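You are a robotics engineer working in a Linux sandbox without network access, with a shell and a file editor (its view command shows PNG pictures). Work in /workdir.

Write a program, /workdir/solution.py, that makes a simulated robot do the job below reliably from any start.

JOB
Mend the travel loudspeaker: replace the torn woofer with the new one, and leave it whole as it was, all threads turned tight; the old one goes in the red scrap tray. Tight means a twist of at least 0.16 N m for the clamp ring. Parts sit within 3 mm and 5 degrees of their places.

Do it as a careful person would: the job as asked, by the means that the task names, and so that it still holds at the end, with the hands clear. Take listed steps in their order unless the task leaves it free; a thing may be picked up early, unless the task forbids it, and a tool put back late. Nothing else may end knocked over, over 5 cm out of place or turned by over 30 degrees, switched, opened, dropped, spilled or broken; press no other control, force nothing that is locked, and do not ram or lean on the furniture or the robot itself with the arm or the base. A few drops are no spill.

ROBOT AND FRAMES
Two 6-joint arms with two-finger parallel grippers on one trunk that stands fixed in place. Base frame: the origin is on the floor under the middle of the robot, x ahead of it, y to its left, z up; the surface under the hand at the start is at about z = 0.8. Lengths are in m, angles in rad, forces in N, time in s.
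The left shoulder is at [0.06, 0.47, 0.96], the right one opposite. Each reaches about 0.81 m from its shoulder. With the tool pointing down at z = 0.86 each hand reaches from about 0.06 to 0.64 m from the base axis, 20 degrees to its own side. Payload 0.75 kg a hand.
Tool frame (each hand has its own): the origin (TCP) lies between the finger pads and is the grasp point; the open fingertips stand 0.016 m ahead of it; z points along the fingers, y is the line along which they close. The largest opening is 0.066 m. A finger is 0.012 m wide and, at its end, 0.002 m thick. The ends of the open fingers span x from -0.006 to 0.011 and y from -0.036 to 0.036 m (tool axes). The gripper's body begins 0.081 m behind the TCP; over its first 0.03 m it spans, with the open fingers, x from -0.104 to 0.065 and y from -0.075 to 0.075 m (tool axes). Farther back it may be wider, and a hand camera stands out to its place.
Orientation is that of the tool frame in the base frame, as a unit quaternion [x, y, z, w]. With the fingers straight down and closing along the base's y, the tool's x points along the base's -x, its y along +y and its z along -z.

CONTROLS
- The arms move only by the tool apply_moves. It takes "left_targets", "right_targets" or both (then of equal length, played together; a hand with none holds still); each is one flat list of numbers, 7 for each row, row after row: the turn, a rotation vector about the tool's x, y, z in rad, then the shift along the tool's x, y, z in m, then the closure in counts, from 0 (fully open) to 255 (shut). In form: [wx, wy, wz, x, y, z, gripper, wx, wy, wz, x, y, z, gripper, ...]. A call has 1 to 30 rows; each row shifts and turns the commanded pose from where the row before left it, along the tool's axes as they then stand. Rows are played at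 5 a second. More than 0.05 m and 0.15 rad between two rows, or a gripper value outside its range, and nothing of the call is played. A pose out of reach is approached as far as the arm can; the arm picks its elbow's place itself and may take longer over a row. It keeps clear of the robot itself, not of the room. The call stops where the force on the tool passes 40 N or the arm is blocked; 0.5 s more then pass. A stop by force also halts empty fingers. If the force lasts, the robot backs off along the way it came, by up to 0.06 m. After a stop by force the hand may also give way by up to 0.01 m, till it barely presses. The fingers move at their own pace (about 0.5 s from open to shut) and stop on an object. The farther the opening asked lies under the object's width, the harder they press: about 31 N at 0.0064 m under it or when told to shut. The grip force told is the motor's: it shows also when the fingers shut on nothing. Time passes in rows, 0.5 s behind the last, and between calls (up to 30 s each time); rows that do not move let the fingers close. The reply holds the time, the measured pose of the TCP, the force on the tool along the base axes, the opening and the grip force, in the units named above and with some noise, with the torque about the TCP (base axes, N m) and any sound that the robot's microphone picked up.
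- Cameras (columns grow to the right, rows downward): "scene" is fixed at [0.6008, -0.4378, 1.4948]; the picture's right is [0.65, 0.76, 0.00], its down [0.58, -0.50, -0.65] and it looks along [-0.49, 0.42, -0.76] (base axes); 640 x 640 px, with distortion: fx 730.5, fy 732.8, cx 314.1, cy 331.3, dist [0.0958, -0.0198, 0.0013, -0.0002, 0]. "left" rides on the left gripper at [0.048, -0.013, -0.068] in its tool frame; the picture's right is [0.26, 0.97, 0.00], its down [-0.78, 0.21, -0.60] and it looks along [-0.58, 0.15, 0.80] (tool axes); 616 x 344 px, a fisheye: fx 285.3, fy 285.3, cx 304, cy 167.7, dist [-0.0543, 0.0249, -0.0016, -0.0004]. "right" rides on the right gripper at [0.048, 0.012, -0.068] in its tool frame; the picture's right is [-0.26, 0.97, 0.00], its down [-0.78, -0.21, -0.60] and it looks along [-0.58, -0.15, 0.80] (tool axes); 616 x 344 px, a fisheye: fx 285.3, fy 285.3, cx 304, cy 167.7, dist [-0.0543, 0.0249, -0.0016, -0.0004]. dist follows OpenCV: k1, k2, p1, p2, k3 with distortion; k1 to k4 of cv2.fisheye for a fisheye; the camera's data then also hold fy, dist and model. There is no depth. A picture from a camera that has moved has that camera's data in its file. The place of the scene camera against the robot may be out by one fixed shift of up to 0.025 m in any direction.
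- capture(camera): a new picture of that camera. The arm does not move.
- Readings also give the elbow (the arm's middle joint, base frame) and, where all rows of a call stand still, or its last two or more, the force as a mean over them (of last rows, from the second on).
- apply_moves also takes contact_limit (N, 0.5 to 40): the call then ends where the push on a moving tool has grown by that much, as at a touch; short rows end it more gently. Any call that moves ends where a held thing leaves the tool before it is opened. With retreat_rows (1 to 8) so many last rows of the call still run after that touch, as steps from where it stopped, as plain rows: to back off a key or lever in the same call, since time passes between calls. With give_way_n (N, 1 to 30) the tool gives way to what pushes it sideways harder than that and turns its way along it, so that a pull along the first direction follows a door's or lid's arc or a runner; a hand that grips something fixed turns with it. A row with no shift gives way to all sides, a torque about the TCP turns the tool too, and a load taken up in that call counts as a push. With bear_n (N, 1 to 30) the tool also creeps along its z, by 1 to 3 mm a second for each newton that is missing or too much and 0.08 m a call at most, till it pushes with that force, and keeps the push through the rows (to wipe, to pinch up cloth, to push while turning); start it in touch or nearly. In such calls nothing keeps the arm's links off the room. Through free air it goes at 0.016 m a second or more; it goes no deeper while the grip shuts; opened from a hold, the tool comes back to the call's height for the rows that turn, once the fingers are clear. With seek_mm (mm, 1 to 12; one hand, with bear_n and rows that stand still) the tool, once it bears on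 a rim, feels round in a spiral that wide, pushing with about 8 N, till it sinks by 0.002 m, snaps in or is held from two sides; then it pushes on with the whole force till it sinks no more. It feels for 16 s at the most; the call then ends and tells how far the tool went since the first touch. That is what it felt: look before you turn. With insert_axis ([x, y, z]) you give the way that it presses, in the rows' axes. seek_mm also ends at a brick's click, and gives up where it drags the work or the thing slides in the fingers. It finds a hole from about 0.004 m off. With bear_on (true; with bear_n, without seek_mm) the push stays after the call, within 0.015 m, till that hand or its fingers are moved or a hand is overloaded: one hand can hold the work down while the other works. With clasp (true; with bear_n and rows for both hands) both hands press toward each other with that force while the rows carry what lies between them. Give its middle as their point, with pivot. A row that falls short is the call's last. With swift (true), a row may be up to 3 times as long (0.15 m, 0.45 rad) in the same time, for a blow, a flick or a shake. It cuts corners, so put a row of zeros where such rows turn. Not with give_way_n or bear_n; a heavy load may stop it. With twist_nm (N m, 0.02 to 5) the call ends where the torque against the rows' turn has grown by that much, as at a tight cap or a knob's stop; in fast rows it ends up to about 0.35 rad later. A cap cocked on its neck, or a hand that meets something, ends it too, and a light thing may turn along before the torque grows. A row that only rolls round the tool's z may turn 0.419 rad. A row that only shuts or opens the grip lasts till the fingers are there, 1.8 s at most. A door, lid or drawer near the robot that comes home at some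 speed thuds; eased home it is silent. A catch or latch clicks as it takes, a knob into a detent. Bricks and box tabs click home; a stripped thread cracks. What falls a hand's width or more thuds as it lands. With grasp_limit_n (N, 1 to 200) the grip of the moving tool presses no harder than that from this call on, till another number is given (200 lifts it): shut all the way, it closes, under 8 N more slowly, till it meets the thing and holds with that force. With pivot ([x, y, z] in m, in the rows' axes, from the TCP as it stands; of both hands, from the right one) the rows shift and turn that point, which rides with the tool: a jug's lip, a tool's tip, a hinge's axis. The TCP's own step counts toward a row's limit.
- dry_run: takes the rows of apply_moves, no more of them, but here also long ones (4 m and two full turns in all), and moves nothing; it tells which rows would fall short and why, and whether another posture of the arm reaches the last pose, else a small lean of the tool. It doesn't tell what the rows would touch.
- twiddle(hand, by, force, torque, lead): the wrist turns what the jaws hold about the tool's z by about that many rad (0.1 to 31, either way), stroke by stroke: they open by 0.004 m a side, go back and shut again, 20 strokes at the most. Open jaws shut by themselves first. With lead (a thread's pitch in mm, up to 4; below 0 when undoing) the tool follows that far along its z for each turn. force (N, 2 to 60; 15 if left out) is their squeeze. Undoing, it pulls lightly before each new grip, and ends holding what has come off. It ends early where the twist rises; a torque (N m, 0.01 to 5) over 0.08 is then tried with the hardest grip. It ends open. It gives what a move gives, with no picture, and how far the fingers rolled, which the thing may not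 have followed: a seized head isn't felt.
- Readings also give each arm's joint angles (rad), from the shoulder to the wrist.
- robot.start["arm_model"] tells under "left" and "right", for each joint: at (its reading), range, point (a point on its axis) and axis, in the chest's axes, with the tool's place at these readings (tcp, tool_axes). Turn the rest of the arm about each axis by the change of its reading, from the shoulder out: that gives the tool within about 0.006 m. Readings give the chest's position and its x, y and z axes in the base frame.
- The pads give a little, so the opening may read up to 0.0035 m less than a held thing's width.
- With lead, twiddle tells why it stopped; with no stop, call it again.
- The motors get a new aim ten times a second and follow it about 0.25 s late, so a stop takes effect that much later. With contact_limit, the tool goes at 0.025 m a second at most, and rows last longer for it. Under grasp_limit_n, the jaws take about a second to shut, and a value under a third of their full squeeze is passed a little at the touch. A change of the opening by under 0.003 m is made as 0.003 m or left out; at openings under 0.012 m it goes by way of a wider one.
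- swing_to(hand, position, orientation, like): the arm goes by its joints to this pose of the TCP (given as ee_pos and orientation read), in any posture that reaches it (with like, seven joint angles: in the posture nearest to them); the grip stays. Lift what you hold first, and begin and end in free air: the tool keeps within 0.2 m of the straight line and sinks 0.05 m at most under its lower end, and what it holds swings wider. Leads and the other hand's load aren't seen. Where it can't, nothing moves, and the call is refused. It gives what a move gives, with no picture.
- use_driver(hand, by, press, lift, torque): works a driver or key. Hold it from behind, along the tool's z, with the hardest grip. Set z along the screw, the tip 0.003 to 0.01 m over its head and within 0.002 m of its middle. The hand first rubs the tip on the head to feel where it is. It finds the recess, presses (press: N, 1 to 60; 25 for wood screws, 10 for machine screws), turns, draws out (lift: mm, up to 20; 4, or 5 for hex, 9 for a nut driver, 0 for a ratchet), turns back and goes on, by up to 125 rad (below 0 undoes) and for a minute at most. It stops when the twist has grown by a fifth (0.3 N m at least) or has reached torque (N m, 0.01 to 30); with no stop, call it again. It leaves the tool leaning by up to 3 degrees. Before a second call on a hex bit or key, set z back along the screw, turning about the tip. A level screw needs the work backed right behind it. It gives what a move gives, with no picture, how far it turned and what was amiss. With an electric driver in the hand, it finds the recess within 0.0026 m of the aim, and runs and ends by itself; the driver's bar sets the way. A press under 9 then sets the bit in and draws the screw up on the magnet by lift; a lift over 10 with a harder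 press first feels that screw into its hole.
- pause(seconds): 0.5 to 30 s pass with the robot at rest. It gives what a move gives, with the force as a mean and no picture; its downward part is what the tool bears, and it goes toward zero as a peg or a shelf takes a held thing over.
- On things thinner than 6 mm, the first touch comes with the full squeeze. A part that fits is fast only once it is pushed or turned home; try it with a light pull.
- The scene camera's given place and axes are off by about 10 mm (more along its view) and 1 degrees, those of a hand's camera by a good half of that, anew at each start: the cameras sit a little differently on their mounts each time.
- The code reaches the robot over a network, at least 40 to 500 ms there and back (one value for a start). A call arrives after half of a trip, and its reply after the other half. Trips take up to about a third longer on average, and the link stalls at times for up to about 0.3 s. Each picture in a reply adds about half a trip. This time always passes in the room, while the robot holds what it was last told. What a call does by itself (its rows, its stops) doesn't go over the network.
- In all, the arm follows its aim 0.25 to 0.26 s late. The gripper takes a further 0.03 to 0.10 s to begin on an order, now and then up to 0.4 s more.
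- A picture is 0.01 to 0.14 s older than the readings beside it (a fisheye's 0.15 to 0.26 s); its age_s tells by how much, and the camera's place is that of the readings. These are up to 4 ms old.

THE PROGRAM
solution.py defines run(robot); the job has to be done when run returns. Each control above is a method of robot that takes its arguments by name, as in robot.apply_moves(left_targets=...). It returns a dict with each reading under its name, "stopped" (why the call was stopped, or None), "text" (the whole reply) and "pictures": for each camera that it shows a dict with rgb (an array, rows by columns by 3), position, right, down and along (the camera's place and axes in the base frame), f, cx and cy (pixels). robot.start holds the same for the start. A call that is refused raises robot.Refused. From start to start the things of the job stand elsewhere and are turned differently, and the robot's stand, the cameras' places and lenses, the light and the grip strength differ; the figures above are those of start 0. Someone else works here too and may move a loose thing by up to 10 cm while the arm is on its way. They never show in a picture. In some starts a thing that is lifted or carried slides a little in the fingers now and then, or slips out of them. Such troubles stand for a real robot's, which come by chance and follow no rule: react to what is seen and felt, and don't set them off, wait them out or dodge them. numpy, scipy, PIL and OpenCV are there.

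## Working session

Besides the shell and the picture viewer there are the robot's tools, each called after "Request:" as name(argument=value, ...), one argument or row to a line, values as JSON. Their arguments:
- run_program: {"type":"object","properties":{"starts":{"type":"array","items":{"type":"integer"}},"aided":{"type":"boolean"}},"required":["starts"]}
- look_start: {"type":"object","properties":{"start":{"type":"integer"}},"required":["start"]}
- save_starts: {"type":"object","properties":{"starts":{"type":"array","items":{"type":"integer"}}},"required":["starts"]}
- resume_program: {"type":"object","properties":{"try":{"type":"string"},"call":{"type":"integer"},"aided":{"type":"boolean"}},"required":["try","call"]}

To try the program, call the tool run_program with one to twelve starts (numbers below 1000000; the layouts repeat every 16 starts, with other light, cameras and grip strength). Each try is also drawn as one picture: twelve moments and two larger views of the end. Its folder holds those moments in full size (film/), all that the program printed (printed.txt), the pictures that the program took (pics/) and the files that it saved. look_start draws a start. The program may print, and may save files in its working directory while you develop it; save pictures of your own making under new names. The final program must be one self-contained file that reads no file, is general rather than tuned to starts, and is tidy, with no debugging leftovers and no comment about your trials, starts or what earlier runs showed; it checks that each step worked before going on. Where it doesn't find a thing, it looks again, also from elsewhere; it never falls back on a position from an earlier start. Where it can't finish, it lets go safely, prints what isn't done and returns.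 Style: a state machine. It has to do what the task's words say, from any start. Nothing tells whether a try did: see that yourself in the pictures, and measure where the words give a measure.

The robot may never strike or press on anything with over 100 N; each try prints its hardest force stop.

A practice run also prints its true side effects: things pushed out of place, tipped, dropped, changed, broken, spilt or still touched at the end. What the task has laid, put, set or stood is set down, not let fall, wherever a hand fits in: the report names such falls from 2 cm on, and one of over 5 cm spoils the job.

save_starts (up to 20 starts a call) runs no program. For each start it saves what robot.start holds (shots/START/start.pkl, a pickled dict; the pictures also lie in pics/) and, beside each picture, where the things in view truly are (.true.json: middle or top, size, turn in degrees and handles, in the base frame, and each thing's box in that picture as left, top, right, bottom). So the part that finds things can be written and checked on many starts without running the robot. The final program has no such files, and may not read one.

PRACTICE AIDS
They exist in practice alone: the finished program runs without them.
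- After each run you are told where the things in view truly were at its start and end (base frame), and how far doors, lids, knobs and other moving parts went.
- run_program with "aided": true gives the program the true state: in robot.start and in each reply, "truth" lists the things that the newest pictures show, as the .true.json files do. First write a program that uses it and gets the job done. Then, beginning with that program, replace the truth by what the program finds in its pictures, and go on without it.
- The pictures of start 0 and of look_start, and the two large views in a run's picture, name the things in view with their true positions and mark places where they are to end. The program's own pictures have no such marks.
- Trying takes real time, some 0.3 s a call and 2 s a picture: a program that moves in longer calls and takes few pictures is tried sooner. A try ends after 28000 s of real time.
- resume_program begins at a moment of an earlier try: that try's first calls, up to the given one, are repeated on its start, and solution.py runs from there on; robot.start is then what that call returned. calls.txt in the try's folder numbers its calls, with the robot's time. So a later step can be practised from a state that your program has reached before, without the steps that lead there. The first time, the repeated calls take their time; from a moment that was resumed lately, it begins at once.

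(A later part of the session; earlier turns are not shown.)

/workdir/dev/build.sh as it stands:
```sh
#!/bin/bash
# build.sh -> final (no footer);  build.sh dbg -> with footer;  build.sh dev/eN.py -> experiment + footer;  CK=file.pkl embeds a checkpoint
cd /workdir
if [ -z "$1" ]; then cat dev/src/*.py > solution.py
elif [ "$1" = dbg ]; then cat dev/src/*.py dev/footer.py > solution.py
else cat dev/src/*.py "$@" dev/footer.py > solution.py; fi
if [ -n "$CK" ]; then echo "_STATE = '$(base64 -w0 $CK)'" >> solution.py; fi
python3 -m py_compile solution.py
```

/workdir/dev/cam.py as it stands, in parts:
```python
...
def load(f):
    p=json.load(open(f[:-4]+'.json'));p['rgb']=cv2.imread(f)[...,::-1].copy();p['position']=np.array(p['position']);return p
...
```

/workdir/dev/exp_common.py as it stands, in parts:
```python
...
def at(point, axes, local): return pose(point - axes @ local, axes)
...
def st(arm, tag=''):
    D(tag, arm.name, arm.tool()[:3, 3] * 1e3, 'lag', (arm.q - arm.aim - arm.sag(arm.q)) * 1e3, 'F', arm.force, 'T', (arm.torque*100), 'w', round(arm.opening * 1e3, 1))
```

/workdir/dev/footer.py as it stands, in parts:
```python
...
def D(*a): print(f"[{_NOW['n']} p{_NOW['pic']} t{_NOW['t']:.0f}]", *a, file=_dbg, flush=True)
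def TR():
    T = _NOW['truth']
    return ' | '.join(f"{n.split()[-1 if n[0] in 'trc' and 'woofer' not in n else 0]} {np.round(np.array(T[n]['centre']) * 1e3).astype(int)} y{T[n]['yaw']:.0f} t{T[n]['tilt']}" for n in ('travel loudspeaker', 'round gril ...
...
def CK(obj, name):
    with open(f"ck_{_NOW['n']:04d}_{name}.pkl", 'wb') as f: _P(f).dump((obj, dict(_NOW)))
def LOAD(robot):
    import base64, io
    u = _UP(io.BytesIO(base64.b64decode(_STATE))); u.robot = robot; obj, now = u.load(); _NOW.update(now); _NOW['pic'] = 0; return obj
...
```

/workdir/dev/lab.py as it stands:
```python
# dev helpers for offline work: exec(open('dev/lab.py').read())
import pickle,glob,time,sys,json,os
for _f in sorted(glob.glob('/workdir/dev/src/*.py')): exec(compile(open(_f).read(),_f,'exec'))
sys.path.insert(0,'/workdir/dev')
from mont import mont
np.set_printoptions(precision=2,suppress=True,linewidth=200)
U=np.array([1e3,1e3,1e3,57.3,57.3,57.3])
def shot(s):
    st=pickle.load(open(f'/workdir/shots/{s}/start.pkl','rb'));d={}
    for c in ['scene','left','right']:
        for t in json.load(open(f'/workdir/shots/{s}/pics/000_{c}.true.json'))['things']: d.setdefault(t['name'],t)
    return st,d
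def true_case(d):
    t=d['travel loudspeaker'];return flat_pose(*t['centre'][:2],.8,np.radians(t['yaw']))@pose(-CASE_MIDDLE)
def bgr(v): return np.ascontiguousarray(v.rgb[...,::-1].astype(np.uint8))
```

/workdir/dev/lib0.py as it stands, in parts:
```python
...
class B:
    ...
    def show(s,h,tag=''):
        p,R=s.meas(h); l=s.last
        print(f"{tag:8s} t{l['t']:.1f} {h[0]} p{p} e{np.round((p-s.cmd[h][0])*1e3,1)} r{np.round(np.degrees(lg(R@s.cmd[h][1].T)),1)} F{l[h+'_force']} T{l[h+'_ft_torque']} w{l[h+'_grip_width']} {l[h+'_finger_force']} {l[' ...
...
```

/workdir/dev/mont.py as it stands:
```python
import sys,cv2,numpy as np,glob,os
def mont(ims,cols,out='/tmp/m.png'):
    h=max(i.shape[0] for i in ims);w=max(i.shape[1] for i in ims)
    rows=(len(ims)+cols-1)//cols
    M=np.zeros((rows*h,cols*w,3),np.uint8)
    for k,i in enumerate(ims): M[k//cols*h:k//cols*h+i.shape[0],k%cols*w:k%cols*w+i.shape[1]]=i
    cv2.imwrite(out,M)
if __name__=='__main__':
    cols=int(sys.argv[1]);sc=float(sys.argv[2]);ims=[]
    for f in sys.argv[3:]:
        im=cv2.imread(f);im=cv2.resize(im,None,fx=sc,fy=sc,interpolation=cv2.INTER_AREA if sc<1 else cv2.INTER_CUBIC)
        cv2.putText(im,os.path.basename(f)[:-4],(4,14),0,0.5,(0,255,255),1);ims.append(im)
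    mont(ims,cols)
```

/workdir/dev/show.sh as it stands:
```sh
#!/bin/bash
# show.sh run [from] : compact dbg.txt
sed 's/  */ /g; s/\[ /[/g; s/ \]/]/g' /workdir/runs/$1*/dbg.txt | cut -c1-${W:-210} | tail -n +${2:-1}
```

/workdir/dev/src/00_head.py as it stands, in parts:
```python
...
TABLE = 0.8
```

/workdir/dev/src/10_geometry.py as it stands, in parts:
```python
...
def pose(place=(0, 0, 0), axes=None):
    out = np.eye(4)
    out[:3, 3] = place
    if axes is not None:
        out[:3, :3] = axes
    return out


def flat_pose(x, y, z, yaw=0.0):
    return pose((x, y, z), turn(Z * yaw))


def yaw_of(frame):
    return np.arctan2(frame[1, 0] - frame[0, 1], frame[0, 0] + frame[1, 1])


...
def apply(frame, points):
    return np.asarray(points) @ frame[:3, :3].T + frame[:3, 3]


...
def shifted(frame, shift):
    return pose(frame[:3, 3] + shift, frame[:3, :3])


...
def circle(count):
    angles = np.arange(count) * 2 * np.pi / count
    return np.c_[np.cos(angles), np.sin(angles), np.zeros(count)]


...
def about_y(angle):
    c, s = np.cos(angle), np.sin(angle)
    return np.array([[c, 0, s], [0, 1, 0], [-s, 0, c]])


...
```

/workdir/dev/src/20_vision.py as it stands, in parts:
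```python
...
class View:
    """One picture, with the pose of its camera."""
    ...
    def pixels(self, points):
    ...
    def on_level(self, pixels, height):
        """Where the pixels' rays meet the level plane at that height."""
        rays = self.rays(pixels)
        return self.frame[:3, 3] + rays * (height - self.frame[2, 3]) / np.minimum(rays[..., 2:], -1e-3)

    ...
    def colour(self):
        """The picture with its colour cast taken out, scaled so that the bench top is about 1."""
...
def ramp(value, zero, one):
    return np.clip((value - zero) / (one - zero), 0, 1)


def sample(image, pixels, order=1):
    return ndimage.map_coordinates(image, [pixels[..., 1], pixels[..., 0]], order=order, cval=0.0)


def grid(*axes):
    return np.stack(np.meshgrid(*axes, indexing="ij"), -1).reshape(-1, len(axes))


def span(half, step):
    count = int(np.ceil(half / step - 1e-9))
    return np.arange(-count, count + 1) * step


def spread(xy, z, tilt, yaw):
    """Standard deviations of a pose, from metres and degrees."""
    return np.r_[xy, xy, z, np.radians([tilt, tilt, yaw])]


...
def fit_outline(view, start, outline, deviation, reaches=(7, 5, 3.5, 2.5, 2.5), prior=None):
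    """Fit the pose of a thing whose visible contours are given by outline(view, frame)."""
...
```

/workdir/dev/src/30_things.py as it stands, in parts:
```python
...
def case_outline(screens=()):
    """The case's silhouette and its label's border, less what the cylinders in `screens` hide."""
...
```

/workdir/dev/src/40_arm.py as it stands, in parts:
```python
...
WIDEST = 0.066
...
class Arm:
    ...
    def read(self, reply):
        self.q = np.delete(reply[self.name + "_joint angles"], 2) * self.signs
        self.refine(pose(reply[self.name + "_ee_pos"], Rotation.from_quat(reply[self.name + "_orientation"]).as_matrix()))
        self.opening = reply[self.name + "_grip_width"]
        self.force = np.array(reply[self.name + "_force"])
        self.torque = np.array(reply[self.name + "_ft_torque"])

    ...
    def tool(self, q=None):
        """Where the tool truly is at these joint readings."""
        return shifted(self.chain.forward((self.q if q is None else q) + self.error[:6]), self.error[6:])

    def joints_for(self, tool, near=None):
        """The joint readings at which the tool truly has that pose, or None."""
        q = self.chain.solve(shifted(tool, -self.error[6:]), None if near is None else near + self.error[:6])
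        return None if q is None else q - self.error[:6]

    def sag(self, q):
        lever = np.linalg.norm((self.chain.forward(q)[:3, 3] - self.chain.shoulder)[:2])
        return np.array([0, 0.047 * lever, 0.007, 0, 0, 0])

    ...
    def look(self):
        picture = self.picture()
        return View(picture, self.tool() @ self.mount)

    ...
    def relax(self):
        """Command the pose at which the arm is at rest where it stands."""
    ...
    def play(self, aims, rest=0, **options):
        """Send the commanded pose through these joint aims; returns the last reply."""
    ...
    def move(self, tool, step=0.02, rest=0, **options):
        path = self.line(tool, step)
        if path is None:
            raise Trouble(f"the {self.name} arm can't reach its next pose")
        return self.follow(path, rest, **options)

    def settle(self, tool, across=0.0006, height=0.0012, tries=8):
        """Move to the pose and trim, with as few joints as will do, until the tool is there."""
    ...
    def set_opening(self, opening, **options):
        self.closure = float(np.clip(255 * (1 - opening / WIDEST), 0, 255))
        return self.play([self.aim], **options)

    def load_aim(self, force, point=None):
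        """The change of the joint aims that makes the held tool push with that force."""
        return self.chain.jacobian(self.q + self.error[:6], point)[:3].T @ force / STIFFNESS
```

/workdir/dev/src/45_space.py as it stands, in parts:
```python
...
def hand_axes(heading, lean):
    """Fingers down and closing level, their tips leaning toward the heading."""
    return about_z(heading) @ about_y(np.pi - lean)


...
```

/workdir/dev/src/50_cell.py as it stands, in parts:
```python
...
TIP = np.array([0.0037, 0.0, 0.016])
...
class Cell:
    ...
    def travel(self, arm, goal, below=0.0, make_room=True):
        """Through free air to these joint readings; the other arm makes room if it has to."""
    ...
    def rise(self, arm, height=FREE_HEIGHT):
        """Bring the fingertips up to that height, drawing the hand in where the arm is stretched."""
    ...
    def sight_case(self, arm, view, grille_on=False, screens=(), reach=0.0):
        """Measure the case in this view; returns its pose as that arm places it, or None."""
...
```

View /tmp/m.png

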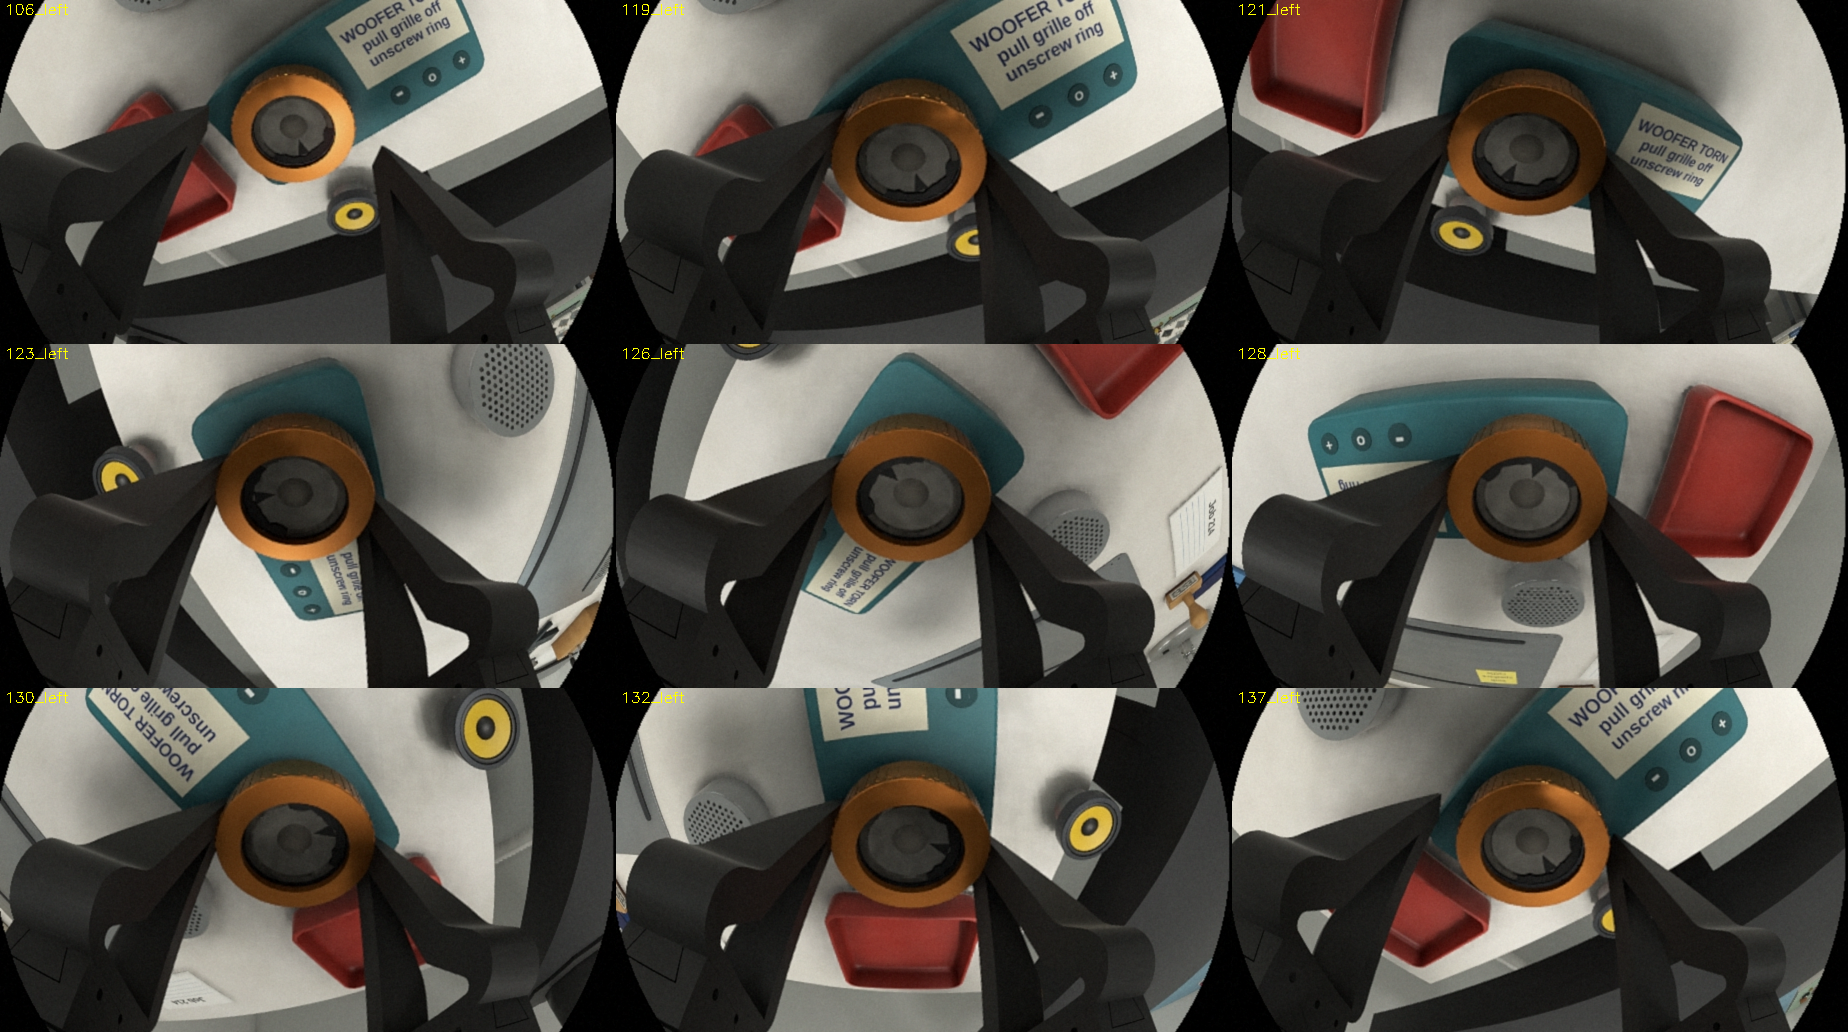

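```bash
cd /workdir
cat > dev/e10.py <<'E'
J6 = np.eye(6)[5]
def run(robot):
    c = LOAD(robot); P = c.left
    q = P.joints_for(at(apply(c.case, Z * 0.07), hand_axes(-1.0, 0), Z * 0.016)); q[5] = 2.85
    axes = hand_axes(yaw_of(P.tool(q) @ pose(axes=about_y(np.pi))), 0)
    c.travel(P, q); tip = 0.0455
    for stroke in range(5):
        S = c.sight_case(P, P.look()); D(TR())
        if S is None: S = c.case
        S = flat_pose(*S[:3, 3], yaw_of(S))
        P.settle(at(apply(S, Z * tip), axes, Z * 0.016 + X * 0.001))
        P.set_opening(0.0); st(P, 'shut')
        P.play([P.q - P.sag(P.q) + P.load_aim(-Z * (13 if stroke == 0 else 9))], rest=1); st(P, 'press')
        n = 3 if stroke < 3 else 6
        for i in range(n):
            P.play([P.aim - J6 * 5.7 / n], rest=1); st(P, 'roll')
            if stroke >= 3: P.look(); D(TR())
        P.play([P.q - P.sag(P.q)], rest=1); st(P); CK(c, 'turned')
        if stroke == 4: break
        P.set_opening(WIDEST)
        P.play([P.aim + J6 * 5.7]); tip = min(tip + 0.0014, 0.05)
    P.move(shifted(P.tool(), Z * 0.004), rest=2); st(P, 'lift'); P.look(); D(TR())
    P.move(shifted(P.tool(), Z * 0.02), rest=2); st(P, 'lift'); P.look(); D(TR()); CK(c, 'lifted')
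E
CK=runs/009_start12/ck_0083_open.pkl dev/build.sh dev/exp_common.py dev/e10.py
cat > dev/brief.sh <<'E'
#!/bin/bash
W=600 /workdir/dev/show.sh $1 $2 | sed "s/| grille[^|]*//; s/| torn.*//; s/lag \[[^]]*\]//; s/loudspeaker/L/; s/ p[0-9]* t[0-9]*//; s/ rest .*//" | tr '\n' '~' | sed 's/~\[[0-9]*\] L / L /g' | tr '~' '\n' | cut -c1-${C:-220}
E
chmod +x dev/brief.sh
```

```text
(no output)
```

Request:
resume_program(
  try="runs/009_start12",
  call=83,
  aided=true,
)

```text
start 12: the program ran to its end; ended at 259 s after 112 calls; force stops 0; side effects: ts ring is still touched; picture: runs/012_start12/film.png
truly, at the start (base frame, m): travel loudspeaker middle [0.349, -0.016, 0.824], turned -83.0 degrees; new woofer middle [0.248, 0.019, 0.812], turned 157.0 degrees; clamp ring middle [0.345, 0.015, 0.851], turned -83.0 degrees; round grille middle [0.345, 0.015, 0.852], turned -83.0 degrees; torn woofer middle [0.345, 0.015, 0.843], turned -83.0 degrees; red scrap tray top [0.34, 0.14, 0.804], turned -87.0 degrees; scrap tray middle [0.34, 0.14, 0.812], turned -87.0 degrees; index card middle [0.59, 0.165, 0.801], turned 0.0 degrees; rubber stamp middle [0.695, 0.135, 0.833], turned -90.0 degrees; fault note middle [0.66, 0.02, 0.802], turned -82.0 degrees; bottom cover middle [0.651, -0.1, 0.802], turned -88.0 degrees; ink pad middle [0.75, 0.195, 0.805], turned -90.0 degrees
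truly, at the end (base frame, m): travel loudspeaker middle [0.352, -0.011, 0.824], turned -76.0 degrees; new woofer middle [0.248, 0.019, 0.812], turned 157.0 degrees; clamp ring middle [0.344, 0.019, 0.875], turned 100.0 degrees; round grille middle [0.452, 0.042, 0.81], turned -83.0 degrees; torn woofer middle [0.344, 0.018, 0.843], turned -76.0 degrees; red scrap tray top [0.34, 0.14, 0.804], turned -87.0 degrees; scrap tray middle [0.34, 0.14, 0.812], turned -87.0 degrees; index card middle [0.59, 0.165, 0.801], turned 0.0 degrees; bottom cover middle [0.651, -0.1, 0.802], turned -88.0 degrees; screw tray middle [0.6, -0.405, 0.804], turned -90.0 degrees; battery link middle [0.624, -0.439, 0.804], turned -82.0 degrees; board screw middle [0.614, -0.378, 0.805], turned -50.0 degrees; board screw middle [0.614, -0.359, 0.805], turned -90.0 degrees; board screw middle [0.63, -0.382, 0.805], turned 30.0 degrees; board screw middle [0.63, -0.363, 0.805], turned -10.0 degrees; right-channel speaker middle [0.702, -0.392, 0.805], turned -90.0 degrees
```

```bash
cd /workdir; dev/brief.sh 012
```

```text
[86] learn left 110 0.79 miss [-1.2 0.7 0.2 -0.1 -0.1 0.2] L [347 -15 824] y-82 t0 | ring [343 16 851] y-82 t0 
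[95] settle left 9 False [0.6 -0.4 -1.8 -0.1 0.5 -0.1]
[96] shut left [344. 12.1 861.1]  F [0. -0.7 -0.3] T [20. 4. 0.] w 50.1
[97] press left [344.6 12.4 860.3]  F [-4. 6.7 16.6] T [-3. -3. 0.] w 50.1
[98] roll left [345.2 11.9 858.3]  F [-1.8 2.6 15.2] T [-20. -20. -7.] w 49.0
[99] roll left [345.1 11.7 858.2]  F [-2.6 4.2 13.8] T [-25. -7. -5.] w 49.0
[100] roll left [345.3 11.6 858.5]  F [-1.4 2.1 13.7] T [-15. -9. -3.] w 49.0
[101] left [345.1 11.4 858.5]  F [-2.7 2.3 0.1] T [-15. -11. -6.] w 49.0
[104] learn left 101 0.74 miss [0.4 1.2 -0.1 -0.3 -0.1 5.7] L [351 -14 824] y-76 t0 | ring [344 16 852] y-128 t0 
[113] settle left 9 False [-0.2 1.4 -0.7 0.6 0.6 -0.1]
[114] shut left [342.6 14.6 861.9]  F [1. -2.1 -0.6] T [10. -12. 1.] w 49.9
[115] press left [342.8 14.7 861.9]  F [-1.8 0.6 10.8] T [13. -23. 1.] w 49.9
[116] roll left [342.7 11.1 862.]  F [0.3 -2. 6.7] T [-17. -16. -6.] w 49.8
[117] roll left [347.4 15. 862.]  F [2.4 -1. 8.1] T [-29. 5. -2.] w 49.8
[118] roll left [343.7 17.2 861.1]  F [-4.5 9.1 12.6] T [-7. 3. -7.] w 49.7
[119] left [343.5 17.2 861.2]  F [-2.5 3.2 -3.4] T [-8. -7. -2.] w 49.7
[122] learn left 97 0.78 miss [0.1 2. -0.4 -0.4 -0.3 0.7] L [351 -11 824] y-75 t0 | ring [343 19 854] y-159 t0 
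[131] settle left 9 False [1.4 -1.6 3.3 -0.2 0.5 -0.3]
[132] shut left [344.1 13.3 867.2]  F [-1.3 0.5 1.3] T [8. -13. -1.] w 50.2
[133] press left [344.3 13.3 867.2]  F [-1.2 2. 12.3] T [29. 6. -1.] w 50.3
[134] roll left [344.3 14.7 866.7]  F [-5. 8.1 13.2] T [-13. -17. -6.] w 50.3
[135] roll left [342.8 13.5 866.8]  F [-3.9 2.5 8.6] T [-19. 2. -5.] w 50.2
[136] roll left [344.1 12.5 866.7]  F [-0.6 0.3 11.9] T [-2. 11. -6.] w 50.1
[137] left [343.9 12.5 866.9]  F [-3.7 5.5 -4.7] T [0. -5. -1.] w 50.1
[140] learn left 102 0.76 miss [-0.4 0.5 0. -0.3 -0.1 0.] L [351 -11 824] y-76 t0 | ring [343 19 855] y166 t0 
[149] settle left 9 False [0.8 -0.1 1.2 0.1 0.1 -0.1]
[150] shut left [342.9 14.7 866.9]  F [0. -0.6 -0.7] T [0. 9. -6.] w 49.1
[151] press left [343. 14.8 866.9]  F [-2.8 3.3 7.2] T [-10. 18. 0.] w 49.1
[152] roll left [342.8 13.7 866.6]  F [-3.5 2.2 6.4] T [-10. 1. -7.] w 49.1 L [351 -11 824] y-76 t0 | ring [344 19 855] y-141 t0 
[154] roll left [343.5 12.5 866.6]  F [-0.3 -2. 8.8] T [-20. -28. -5.] w 49.0 L [351 -11 824] y-76 t0 | ring [344 19 856] y-87 t0 
[156] roll left [344.3 12.6 866.8]  F [0.4 -1. 8.3] T [-5. -14. -6.] w 49.0 L [351 -11 824] y-76 t0 | ring [343 19 856] y-32 t0 
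[158] roll left [345.3 13.5 866.6]  F [0.6 -1. 12.9] T [-21. -4. -6.] w 49.0 L [351 -11 824] y-76 t0 | ring [343 19 856] y22 t0 
[160] roll left [345.1 14.4 866.6]  F [-2. 2.7 12.] T [-23. -19. -8.] w 49.0 L [351 -11 824] y-76 t0 | ring [344 19 856] y76 t0 
[162] roll left [344.4 14.7 866.1]  F [-2.3 2.8 14.9] T [-3. -19. -6.] w 49.0 L [351 -11 824] y-76 t0 | ring [344 18 856] y131 t0 
[164] left [344.3 14.6 866.2]  F [-3.5 1.8 0.9] T [-8. -6. 0.] w 49.0
[167] learn left 98 0.76 miss [-0. 0.4 -0.2 -0.3 -0.1 -0.4] L [351 -11 824] y-76 t0 | ring [344 18 856] y131 t0 
[176] settle left 9 False [0.4 0.7 -0.4 0.4 0.8 -0.1]
[177] shut left [343.7 13.9 865.2]  F [0. -0.3 0.7] T [6. 4. -2.] w 49.4
[178] press left [343.9 14. 865.1]  F [-3.5 4.8 9.6] T [-4. -16. -1.] w 49.5
[179] roll left [343.2 13.3 865.3]  F [-2.6 5.3 7.7] T [-24. -1. -4.] w 49.3 L [352 -11 824] y-76 t0 | ring [344 19 856] y-173 t1 
[181] roll left [343.6 12.8 865.4]  F [-4.3 4. 8.8] T [-15. -22. -3.] w 49.3 L [352 -11 824] y-76 t0 | ring [343 19 856] y-119 t1 
[183] roll left [344.5 12.7 865.6]  F [-0.9 0.5 7.9] T [0. -16. -8.] w 49.3 L [352 -11 824] y-76 t0 | ring [344 19 856] y-64 t1 
[185] roll left [345.8 13.6 865.1]  F [0.5 1.5 11.] T [13. -9. -4.] w 49.3 L [352 -11 824] y-76 t0 | ring [344 19 856] y-10 t0 
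[187] roll left [344.9 13.9 864.7]  F [-1.2 2.8 12.9] T [-15. -10. -5.] w 49.1 L [352 -11 824] y-76 t0 | ring [344 18 856] y45 t0 
[189] roll left [344.5 13.8 864.6]  F [-1.9 2.9 13.7] T [-4. -11. -5.] w 49.1 L [352 -11 824] y-76 t0 | ring [344 18 856] y100 t0 
[191] left [344.4 13.9 865.]  F [-3.1 4.5 0.] T [-11. -9. 4.] w 49.1
[192] lift left [344.3 14. 867.4]  F [-0.5 1.2 -1.9] T [-8. -1. -3.] w 49.1 L [352 -11 824] y-76 t0 | ring [344 18 859] y100 t0 
[194] lift left [344.1 13.8 883.8]  F [0.1 1.2 -2.3] T [-13. -7. -2.] w 49.1 L [352 -11 824] y-76 t0 | ring [344 19 875] y100 t1 
```

```bash
cd /workdir
ls runs/012_start12/*.pkl
cat > dev/e11.py <<'E'
def run(robot):
    c = LOAD(robot); P = c.left; tr = P.trim
    def trim(rows, miss):
        s = tr(rows, miss); D('   miss', miss, 'step', s * 1e3, 'lag', (P.q - P.aim - P.sag(P.q)) * 1e3); return s
    P.trim = trim
    T = P.tool(); axes = T[:3, :3]; tip = Z * 0.016
    spot = np.array([0.46, 0.125, TABLE])
    P.move(at(spot + Z * 0.07, axes, tip)); P.move(at(spot + Z * 0.012, axes, tip), rest=1); P.look(); D(TR())
    P.move(at(spot - Z * 0.006, axes, tip), step=0.004, contact_limit=4); st(P, 'down'); P.look(); D(TR())
    P.set_opening(WIDEST); c.rise(P); P.relax(); P.look(); D(TR())
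    for hd, lean, h in ((1.0, 0.6, 0.07), (-1.0, 0, 0.08)):
        c.travel(P, P.joints_for(at(apply(c.case, Z * h), hand_axes(hd + (lean > 0) * 1.2, -lean), TIP)))
        S = c.sight_case(P, P.look())
    axes = hand_axes(-1.0, 0); pad = np.array([0.003, 0, 0.016])
    P.settle(at(apply(S, Z * 0.064), axes, pad)); S = c.sight_case(P, P.look())
    P.settle(at(apply(S, Z * 0.0505), axes, pad)); P.look()
    P.set_opening(0.0); st(P, 'shut'); P.look(); D(TR()); T0 = P.tool()
    for dz in (0.005, 0.015, 0.04):
        P.move(shifted(T0, Z * dz), step=0.005, rest=1); st(P, 'up'); P.look(); D(TR())
    robot.capture(camera='scene')
    spot = np.array([0.34, 0.14, TABLE + 0.004])
    P.move(at(spot + Z * 0.085, axes, pad)); P.look(); P.move(at(spot + Z * 0.03, axes, pad), rest=1); P.look(); D(TR())
    P.move(at(spot + Z * 0.01, axes, pad), step=0.004, contact_limit=4); st(P, 'down'); P.look(); D(TR())
    P.set_opening(0.052); c.rise(P); P.set_opening(WIDEST); P.relax(); P.look(); D(TR())
    for hd, lean, h in ((1.0, 0.6, 0.06), (-1.0, 0, 0.06), (1.5, 0, 0.06)):
        c.travel(P, P.joints_for(at(apply(c.case, Z * h), hand_axes(hd + (lean > 0) * 1.2, -lean), TIP)))
        S = c.sight_case(P, P.look())
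    c.rise(P)
    for hd, lean, h in ((1.0, 0.6, 0.05), (-1.0, 0, 0.05)):
        c.travel(P, P.joints_for(at(np.array([0.248, 0.019, TABLE + h]), hand_axes(hd + (lean > 0) * 1.2, -lean), TIP))); P.look()
    del P.trim; CK(c, 'empty')
E
CK=$(ls runs/012_start12/ck*lifted.pkl) dev/build.sh dev/exp_common.py dev/e11.py
```

```text
runs/012_start12/ck_0101_turned.pkl
runs/012_start12/ck_0119_turned.pkl
runs/012_start12/ck_0137_turned.pkl
runs/012_start12/ck_0164_turned.pkl
runs/012_start12/ck_0191_turned.pkl
runs/012_start12/ck_0195_lifted.pkl
runs/012_start12/log.pkl
```

Request:
resume_program(
  try="runs/012_start12",
  call=195,
  aided=true,
)

```text
start 12: the program ran to its end; ended at 351 s after 54 calls; force stops 0; side effects: none; picture: runs/013_start12/film.png
truly, at the start (base frame, m): travel loudspeaker middle [0.349, -0.016, 0.824], turned -83.0 degrees; new woofer middle [0.248, 0.019, 0.812], turned 157.0 degrees; clamp ring middle [0.345, 0.015, 0.851], turned -83.0 degrees; round grille middle [0.345, 0.015, 0.852], turned -83.0 degrees; torn woofer middle [0.345, 0.015, 0.843], turned -83.0 degrees; red scrap tray top [0.34, 0.14, 0.804], turned -87.0 degrees; scrap tray middle [0.34, 0.14, 0.812], turned -87.0 degrees; index card middle [0.59, 0.165, 0.801], turned 0.0 degrees; rubber stamp middle [0.695, 0.135, 0.833], turned -90.0 degrees; fault note middle [0.66, 0.02, 0.802], turned -82.0 degrees; bottom cover middle [0.651, -0.1, 0.802], turned -88.0 degrees; ink pad middle [0.75, 0.195, 0.805], turned -90.0 degrees
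truly, at the end (base frame, m): travel loudspeaker middle [0.351, -0.011, 0.824], turned -76.0 degrees; new woofer middle [0.248, 0.019, 0.812], turned 157.0 degrees; clamp ring middle [0.463, 0.128, 0.808], turned 100.0 degrees; round grille middle [0.452, 0.042, 0.81], turned -83.0 degrees; torn woofer middle [0.34, 0.144, 0.816], turned -77.0 degrees; red scrap tray top [0.34, 0.14, 0.804], turned -87.0 degrees; scrap tray middle [0.34, 0.14, 0.812], turned -87.0 degrees; screw tray middle [0.6, -0.405, 0.804], turned -90.0 degrees; battery link middle [0.624, -0.439, 0.804], turned -82.0 degrees; board screw middle [0.614, -0.378, 0.805], turned -50.0 degrees; board screw middle [0.614, -0.359, 0.805], turned -90.0 degrees; index card middle [0.59, 0.165, 0.801], turned 0.0 degrees; board screw middle [0.63, -0.363, 0.805], turned -10.0 degrees; fault note middle [0.66, 0.02, 0.802], turned -82.0 degrees; bottom cover middle [0.651, -0.1, 0.802], turned -88.0 degrees; right-channel speaker middle [0.702, -0.392, 0.805], turned -90.0 degrees
```

```bash
cd /workdir; W=330 dev/show.sh 013 | sed 's/| grille[^|]*//; s/ rest .*//; s/| new.*//'; ls runs/013_start12/pics/*.png | xargs -n1 basename | tr '\n' ' '
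```

```text
[198 p1 t264] loudspeaker [352 -11 824] y-76 t0 | ring [462 128 819] y100 t0 | torn [344 18 843] y-76 t0 
[199 p1 t265] >> apply_moves ["stopped in row 3 (left hand): the force on the tool changed by as much as was asked; the commanded pose now lies on the row's line, as far along as the tool got"]
[199 p1 t265] down left [464.3 122.9 823.6] lag [0. -24.7 -7. 0. 0. 0.] F [3.9 -2.6 0.4] T [5. 4. 0.] w 49.1
[200 p2 t265] loudspeaker [352 -11 824] y-76 t0 | ring [462 129 814] y100 t1 | torn [344 18 843] y-76 t0 
[204 p3 t269] loudspeaker [352 -11 824] y-76 t0 | ring [463 128 808] y100 t0 | torn [344 18 843] y-76 t0 
[207 p4 t281] learn left 146 0.95 miss [0.4 0.7 0.1 0.2 -0.5 0.6]
[209 p5 t287] learn left 149 0.76 miss [0.3 -1.1 -0. 0.2 -0.4 0.4]
[210 p5 t289] miss [-1.8 0.9 -1.3 0.3 0.1 0.1] step [0. 0. 4.3 -3.1 0. 0.] lag [4. -19.6 -7.7 -0.8 3.8 3.3]
[211 p5 t290] miss [-1.2 1.1 -1. 0.5 0.1 0.1] step [0. 0. 3.7 0. 0. 0.] lag [-0.1 -1.1 -4.8 3.4 -2.9 0.3]
[212 p5 t291] miss [-1.4 0.4 -0.6 0.3 0. 0.1] step [0. 0. 2.4 -2.7 0. 0.] lag [0.3 1.6 -10.6 0.7 2.3 0.1]
[213 p5 t292] settle left 4 True [0.3 -0.1 0.4 -0.3 0.1 0.]
[214 p6 t292] learn left 125 0.65 miss [0. -0.7 -0.1 0.1 -0.3 0.2]
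[215 p6 t293] miss [-3.6 -0.1 -0.1 0.3 0.3 0.1] step [0. 0. 0. -9.3 5.4 0.] lag [2.8 -19.5 -3.3 -0.7 -2. 4.9]
[216 p6 t294] settle left 2 True [-0.3 0.2 -0.3 -0.1 0.4 0.1]
[218 p7 t296] shut left [344. 11.4 866.1] lag [0.5 2. -1.9 1.6 -0.7 -1.8] F [0.7 1.5 0.2] T [1. 3. 1.] w 38.4
[219 p8 t296] loudspeaker [351 -11 824] y-76 t0 | ring [463 128 808] y100 t0 | torn [343 18 844] y-77 t1 
[220 p8 t297] up left [344.9 10.3 871.6] lag [1.8 21.9 -2.9 0.7 -1.2 4.2] F [-0.9 1.3 -2.9] T [-14. -1. 2.] w 38.4
[221 p9 t297] loudspeaker [351 -11 824] y-76 t0 | ring [463 128 808] y100 t0 | torn [344 17 849] y-77 t1 
[222 p9 t299] up left [343.2 11.6 876.3] lag [0. 26.8 6.5 1.9 -5.5 2.] F [0.9 -0.1 -3.2] T [-12. -5. -3.] w 38.4
[223 p10 t299] loudspeaker [351 -11 824] y-76 t0 | ring [463 128 808] y100 t0 | torn [343 19 854] y-77 t1 
[224 p10 t301] up left [342.5 12.7 900.4] lag [0.3 26. 11.3 0.8 -3.2 1.3] F [-0.5 1. -3.1] T [-8. -8. 1.] w 38.4
[225 p11 t301] loudspeaker [351 -11 824] y-76 t0 | ring [463 128 808] y100 t0 | torn [342 20 878] y-77 t1 
[230 p14 t306] loudspeaker [351 -11 824] y-76 t0 | ring [463 128 808] y100 t0 | torn [340 143 828] y-77 t1 
[231 p14 t308] >> apply_moves ["stopped in row 7 (left hand): the force on the tool changed by as much as was asked; the commanded pose now lies on the row's line, as far along as the tool got"]
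[231 p14 t308] down left [342.9 136.8 839.6] lag [0. -20.2 -7. 0. 0. 0.] F [-2. 2.3 -1.1] T [-8. -10. -1.] w 38.4
[232 p15 t308] loudspeaker [351 -11 824] y-76 t0 | ring [463 128 808] y100 t0 | torn [340 144 817] y-77 t1 
[237 p16 t313] loudspeaker [351 -11 824] y-76 t0 | ring [463 128 808] y100 t0 | torn [340 144 816] y-77 t0 
[239 p17 t319] learn left 121 0.9 miss [0.2 1.3 -0.1 0.3 -0.4 0.4]
[241 p18 t326] learn left 117 0.62 miss [-0.3 -1.3 0.1 0.1 -0.4 0.1]
[243 p19 t332] learn left 60 1.02 miss [0.6 0.6 -0.3 -0. -0.1 0.1]
229_left.png 232_left.png 235_left.png 239_left.png 243_left.png 245_left.png 250_left.png 253_left.png 256_left.png 258_left.png 260_left.png 262_left.png 263_scene.png 265_left.png 267_left.png 269_left.png 274_left.png 277_left.png 279_left.png 281_left.png 286_left.png 288_left.png 
```

```bash
cd /workdir/runs/013_start12/pics; python3 - <<'E'
import cv2,sys,numpy as np
sys.path.insert(0,'/workdir/dev')
from mont import mont
ims=[]
for f in '235 239 243 253 256 262 274 277 279 281 286 288'.split():
    im=cv2.imread(f+'_left.png')[10:250,190:430]; im=cv2.resize(im,None,fx=1.9,fy=1.9,interpolation=cv2.INTER_CUBIC); cv2.putText(im,f,(4,16),0,.6,(0,255,255),1); ims.append(im)
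mont(ims,4)
E
```

```text
(no output)
```

View /tmp/m.png

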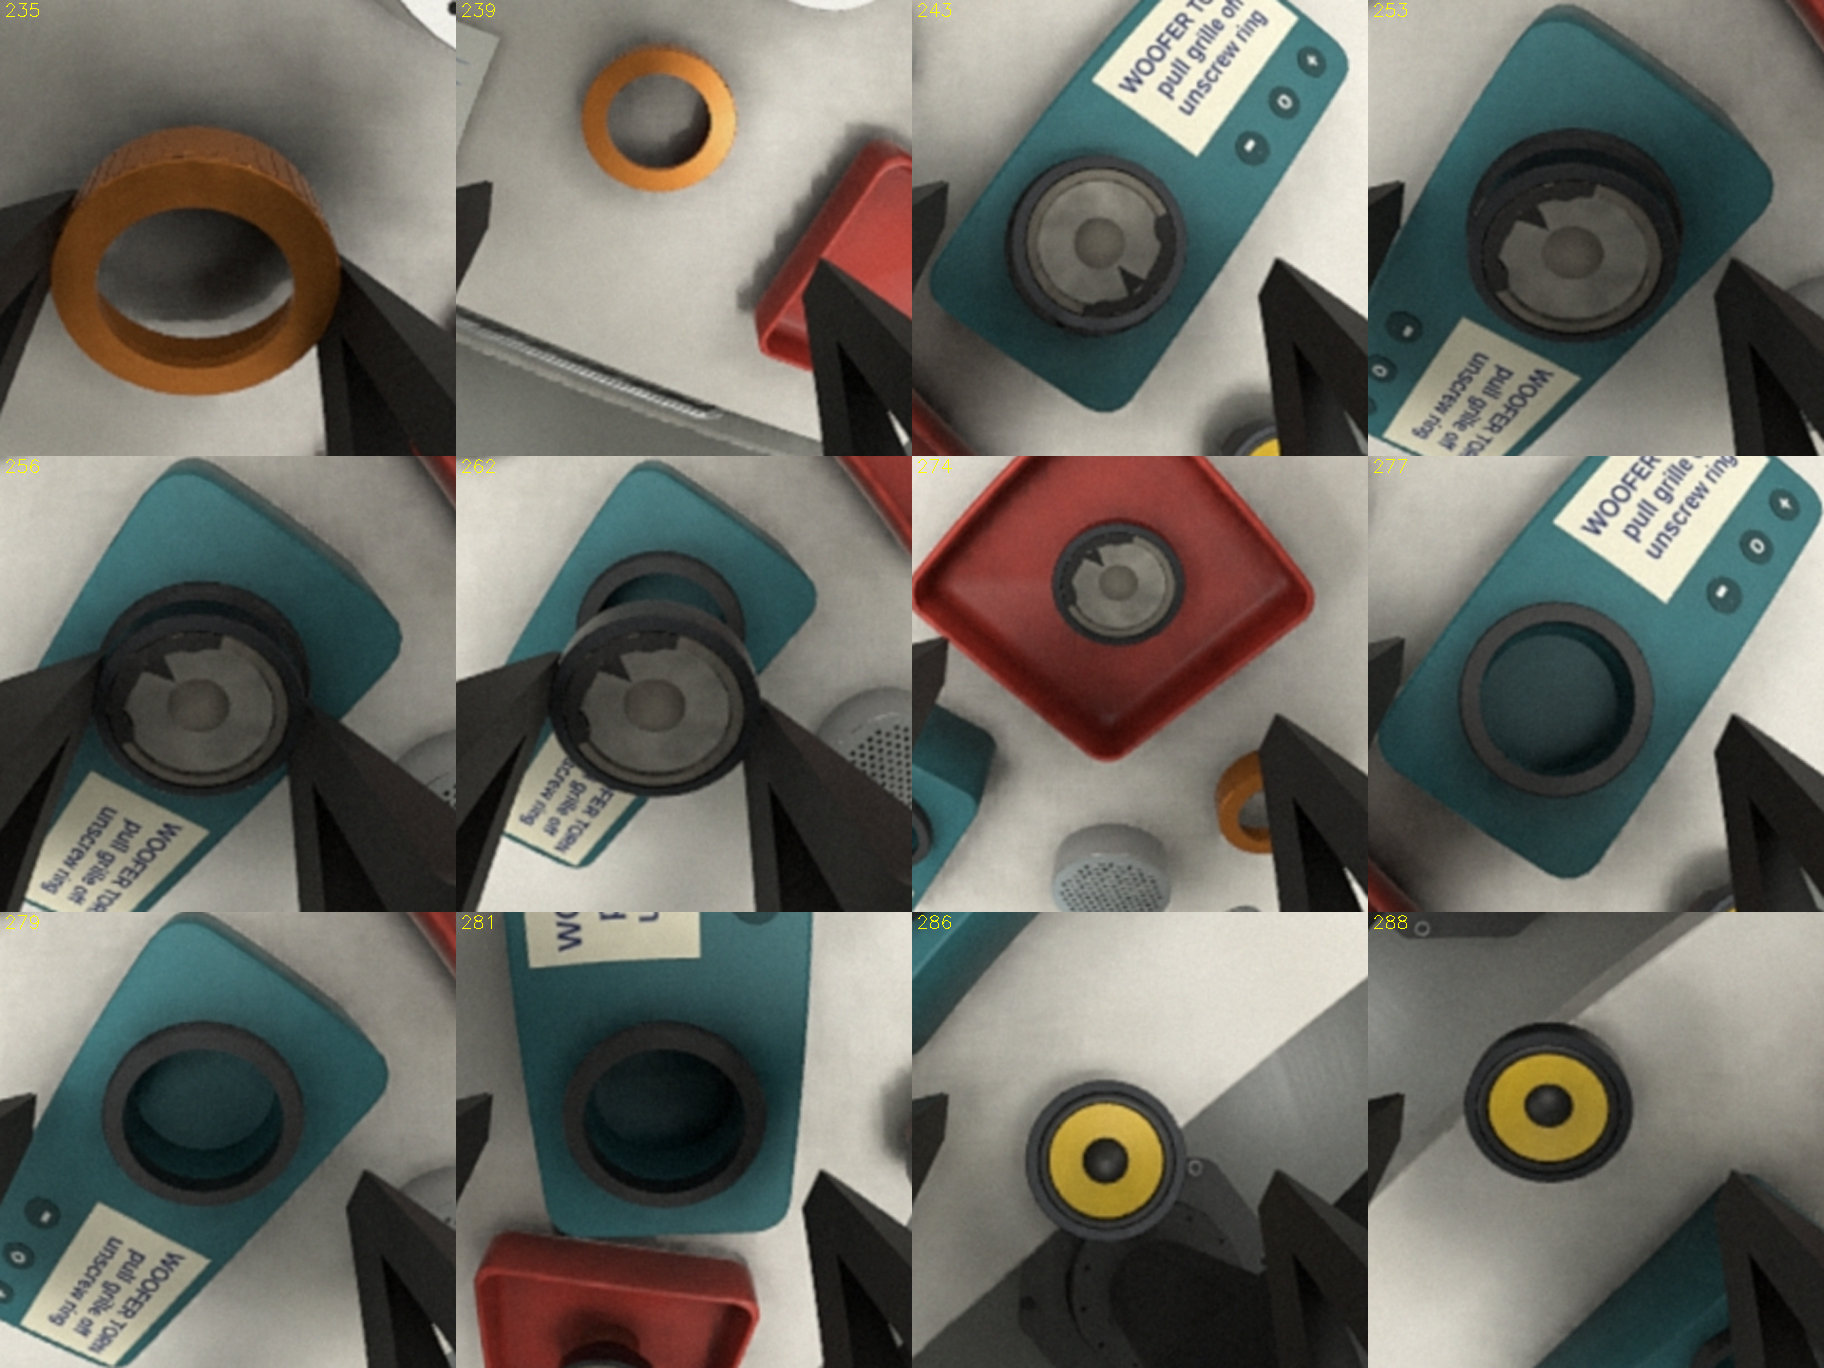

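```bash
cd /workdir
cat >> dev/lab.py <<'E'
def load_run(name):
    """views of a run: list of dict(view, arm, tool, opening, truth, file)"""
    d=glob.glob(f'/workdir/runs/{name}*')[0]
    LOG,V=pickle.load(open(d+'/log.pkl','rb'))
    caps=[(k['camera'],r['pictures'][k['camera']]) for m,k,r in LOG if m=='capture']
    files=sorted(glob.glob(d+'/pics/*.png'),key=lambda f:(int(os.path.basename(f).split('_')[0]),f))[-len(caps):]
    out=[]
    for pic,name,frame,tool,opening,truth in V:
        p=dict(caps[pic-1][1]);p['rgb']=cv2.imread(files[pic-1])[...,::-1]
        out.append(dict(view=View(p,frame),arm=name,tool=tool,opening=opening,truth=truth,file=os.path.basename(files[pic-1])[:-4],pic=pic))
    return out
def rectify(v,frame,half=0.032,res=0.0001,img=None):
    a=span(half,res);g=grid(a,a);P=apply(frame,np.c_[g[:,1],-g[:,0],0*g[:,0]]);px=v.pixels(P).reshape(len(a),len(a),2).astype(np.float32)
    return cv2.remap(bgr(v) if img is None else img,px[...,0],px[...,1],cv2.INTER_CUBIC)
E
ls runs/013_start12/*.pkl; cat > /tmp/d.py <<'E'
exec(open('dev/lab.py').read())
R={r['file'][:3]:r for r in load_run('013')}
print(list(R))
case=flat_pose(.3435,.0138,.8,np.radians(-76.5))
def circ(v,c,r0,z,img,sign,arc=None):
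    # fit a circle (centre, radius) in plane z to edge
    for it in range(4):
        n=circle(90);rs=r0+span(0.0018,0.00005)
        P=np.r_[c,z]+n[:,None]*rs[:,None];pr=sample(img,v.pixels(P))*sign
        d=ndimage.gaussian_filter1d(pr,4,axis=1,order=1);k=d.argmax(1);w=np.clip(d.max(1),0,None);w=np.minimum(w/np.percentile(w,60),1)**2
        A=np.c_[n[:,:2],np.ones(90)];b=rs[k]-r0
        for j in range(3):
            x=np.linalg.lstsq(A*w[:,None],b*w,rcond=None)[0];e=b-A@x;w=w*(abs(e)<max(0.0002,2*np.median(abs(e))))
        c=c+x[:2];r0+=x[2]
    return c,r0,np.median(abs(e))
for k in ['277','279','281','243','245','253']:
    v=R[k]['view'];s=fit_outline(v,case,case_outline(),spread(.004,.0005,.2,3));S=s.frame
    for z in (0.048,):
        c,r,e=circ(v,S[:2,3],0.022,S[2,3]+z,v.teal,1);print(k,'outer',(c-S[:2,3])*1e3,round(r*1e3,2),round(e*1e3,2),'eye',(v.frame[:3,3]-S[:3,3])*1e3)
        if k>'270':
            c,r,e=circ(v,S[:2,3],0.0175,S[2,3]+z,v.colour[...,0],1);print(k,'bore',(c-S[:2,3])*1e3,round(r*1e3,2),round(e*1e3,2))
ims=[]
for k,z in (('277',.048),('279',.048),('243',.056),('253',.056)):
    v=R[k]['view'];S=fit_outline(v,case,case_outline(),spread(.004,.0005,.2,3)).frame
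    ims.append(rectify(v,S@pose(Z*z),0.028,0.000125))
for k in ('286','288'):
    v=R[k]['view'];r_,g,b=v.smooth;yel=ramp((g-b)/(r_+.05),.2,.45)
    m=np.argwhere(yel>.5).mean(0)[::-1]
    for z in (.821,.823,.825):
        c=v.on_level(m,z)[:2];c,r,e=circ(v,c,.014,z,v.colour[...,0],-1);c2,r2,e2=circ(v,c,.0055,z,v.colour[...,0],1);print(k,z,'cone',c*1e3,round(r*1e3,2),round(e*1e3,2),'cap',(c2-c)*1e3,round(r2*1e3,2),(v.frame[:3,3]-np.r_[c,z])*1e3)
    ims.append(rectify(v,pose(np.r_[c,.825]),0.028,0.000125))
for k,z in (('239',.816),('229',.827),('235',.822)):
    v=R[k]['view'];c=np.array([.4635,.123])
    c,r,e=circ(v,c,.0168,z,v.colour[...,0]-v.colour[...,2],1);c2,r2,e2=circ(v,c,.025,z,v.colour[...,0]-v.colour[...,2],-1);print(k,'hole',c*1e3,r*1e3,e*1e3,'outer',(c2-c)*1e3,r2*1e3,e2*1e3)
    if k!='229':ims.append(rectify(v,pose(np.r_[c,z]),0.028,0.000125))
for im in ims:
    for r in (10,20,25): cv2.circle(im,(224,224),r*8,(0,255,0),1)
mont([np.uint8(255*(i/255.)**.7) for i in ims],4)
E
python3 /tmp/d.py
```

```text
runs/013_start12/ck_0249_empty.pkl
runs/013_start12/log.pkl
['232', '235', '239', '243', '245', '250', '253', '256', '258', '260', '262', '265', '267', '269', '274', '277', '279', '281', '286', '288']
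277 outer [-0.11  0.17] 21.67 0.05 eye [  3.23  13.24 165.9 ]
277 bore [-0.05 -0.15] 17.24 0.05
279 outer [-0.79  0.74] 21.69 0.2 eye [-37.9   37.6  150.45]
279 bore [-0.16  0.01] 17.24 0.06
281 outer [ 0.3  -1.13] 21.64 0.22 eye [  9.4  -51.93 149.73]
281 bore [ 0.03 -0.06] 17.3 0.05
243 outer [-0.28 -0.29] 21.85 0.2 eye [  3.29  12.97 176.14]
245 outer [-0.99  0.87] 21.29 0.23 eye [-37.97  38.62 169.65]
253 outer [-1.22  1.18] 21.35 0.26 eye [-38.82  37.61 140.61]
286 0.821 cone [246.16  16.44] 14.25 0.05 cap [0.1  0.27] 5.81 [  5.82  15.68 134.32]
286 0.823 cone [246.24  16.68] 14.03 0.05 cap [0.1  0.27] 5.72 [  5.73  15.45 132.32]
286 0.825 cone [246.33  16.91] 13.82 0.05 cap [0.1  0.26] 5.64 [  5.64  15.21 130.32]
288 0.821 cone [255.28  14.47] 13.17 0.97 cap [-0.84  0.62] 7.27 [-45.97  43.03 117.56]
288 0.823 cone [254.61  15.19] 13.12 1.01 cap [-1.09  0.6 ] 7.21 [-45.3   42.31 115.56]
288 0.825 cone [253.94  16.37] 13.09 0.88 cap [-1.53  0.03] 7.3 [-44.63  41.13 113.56]
239 hole [465.75 121.33] 17.06352084928565 0.11229408893091082 outer [-0.18 -0.04] 25.55326807209682 0.10150106357259675Traceback (most recent call last):
  File "/tmp/d.py", line 33, in <module>
    v=R[k]['view'];c=np.array([.4635,.123])
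      ~^^^
KeyError: '229'
```

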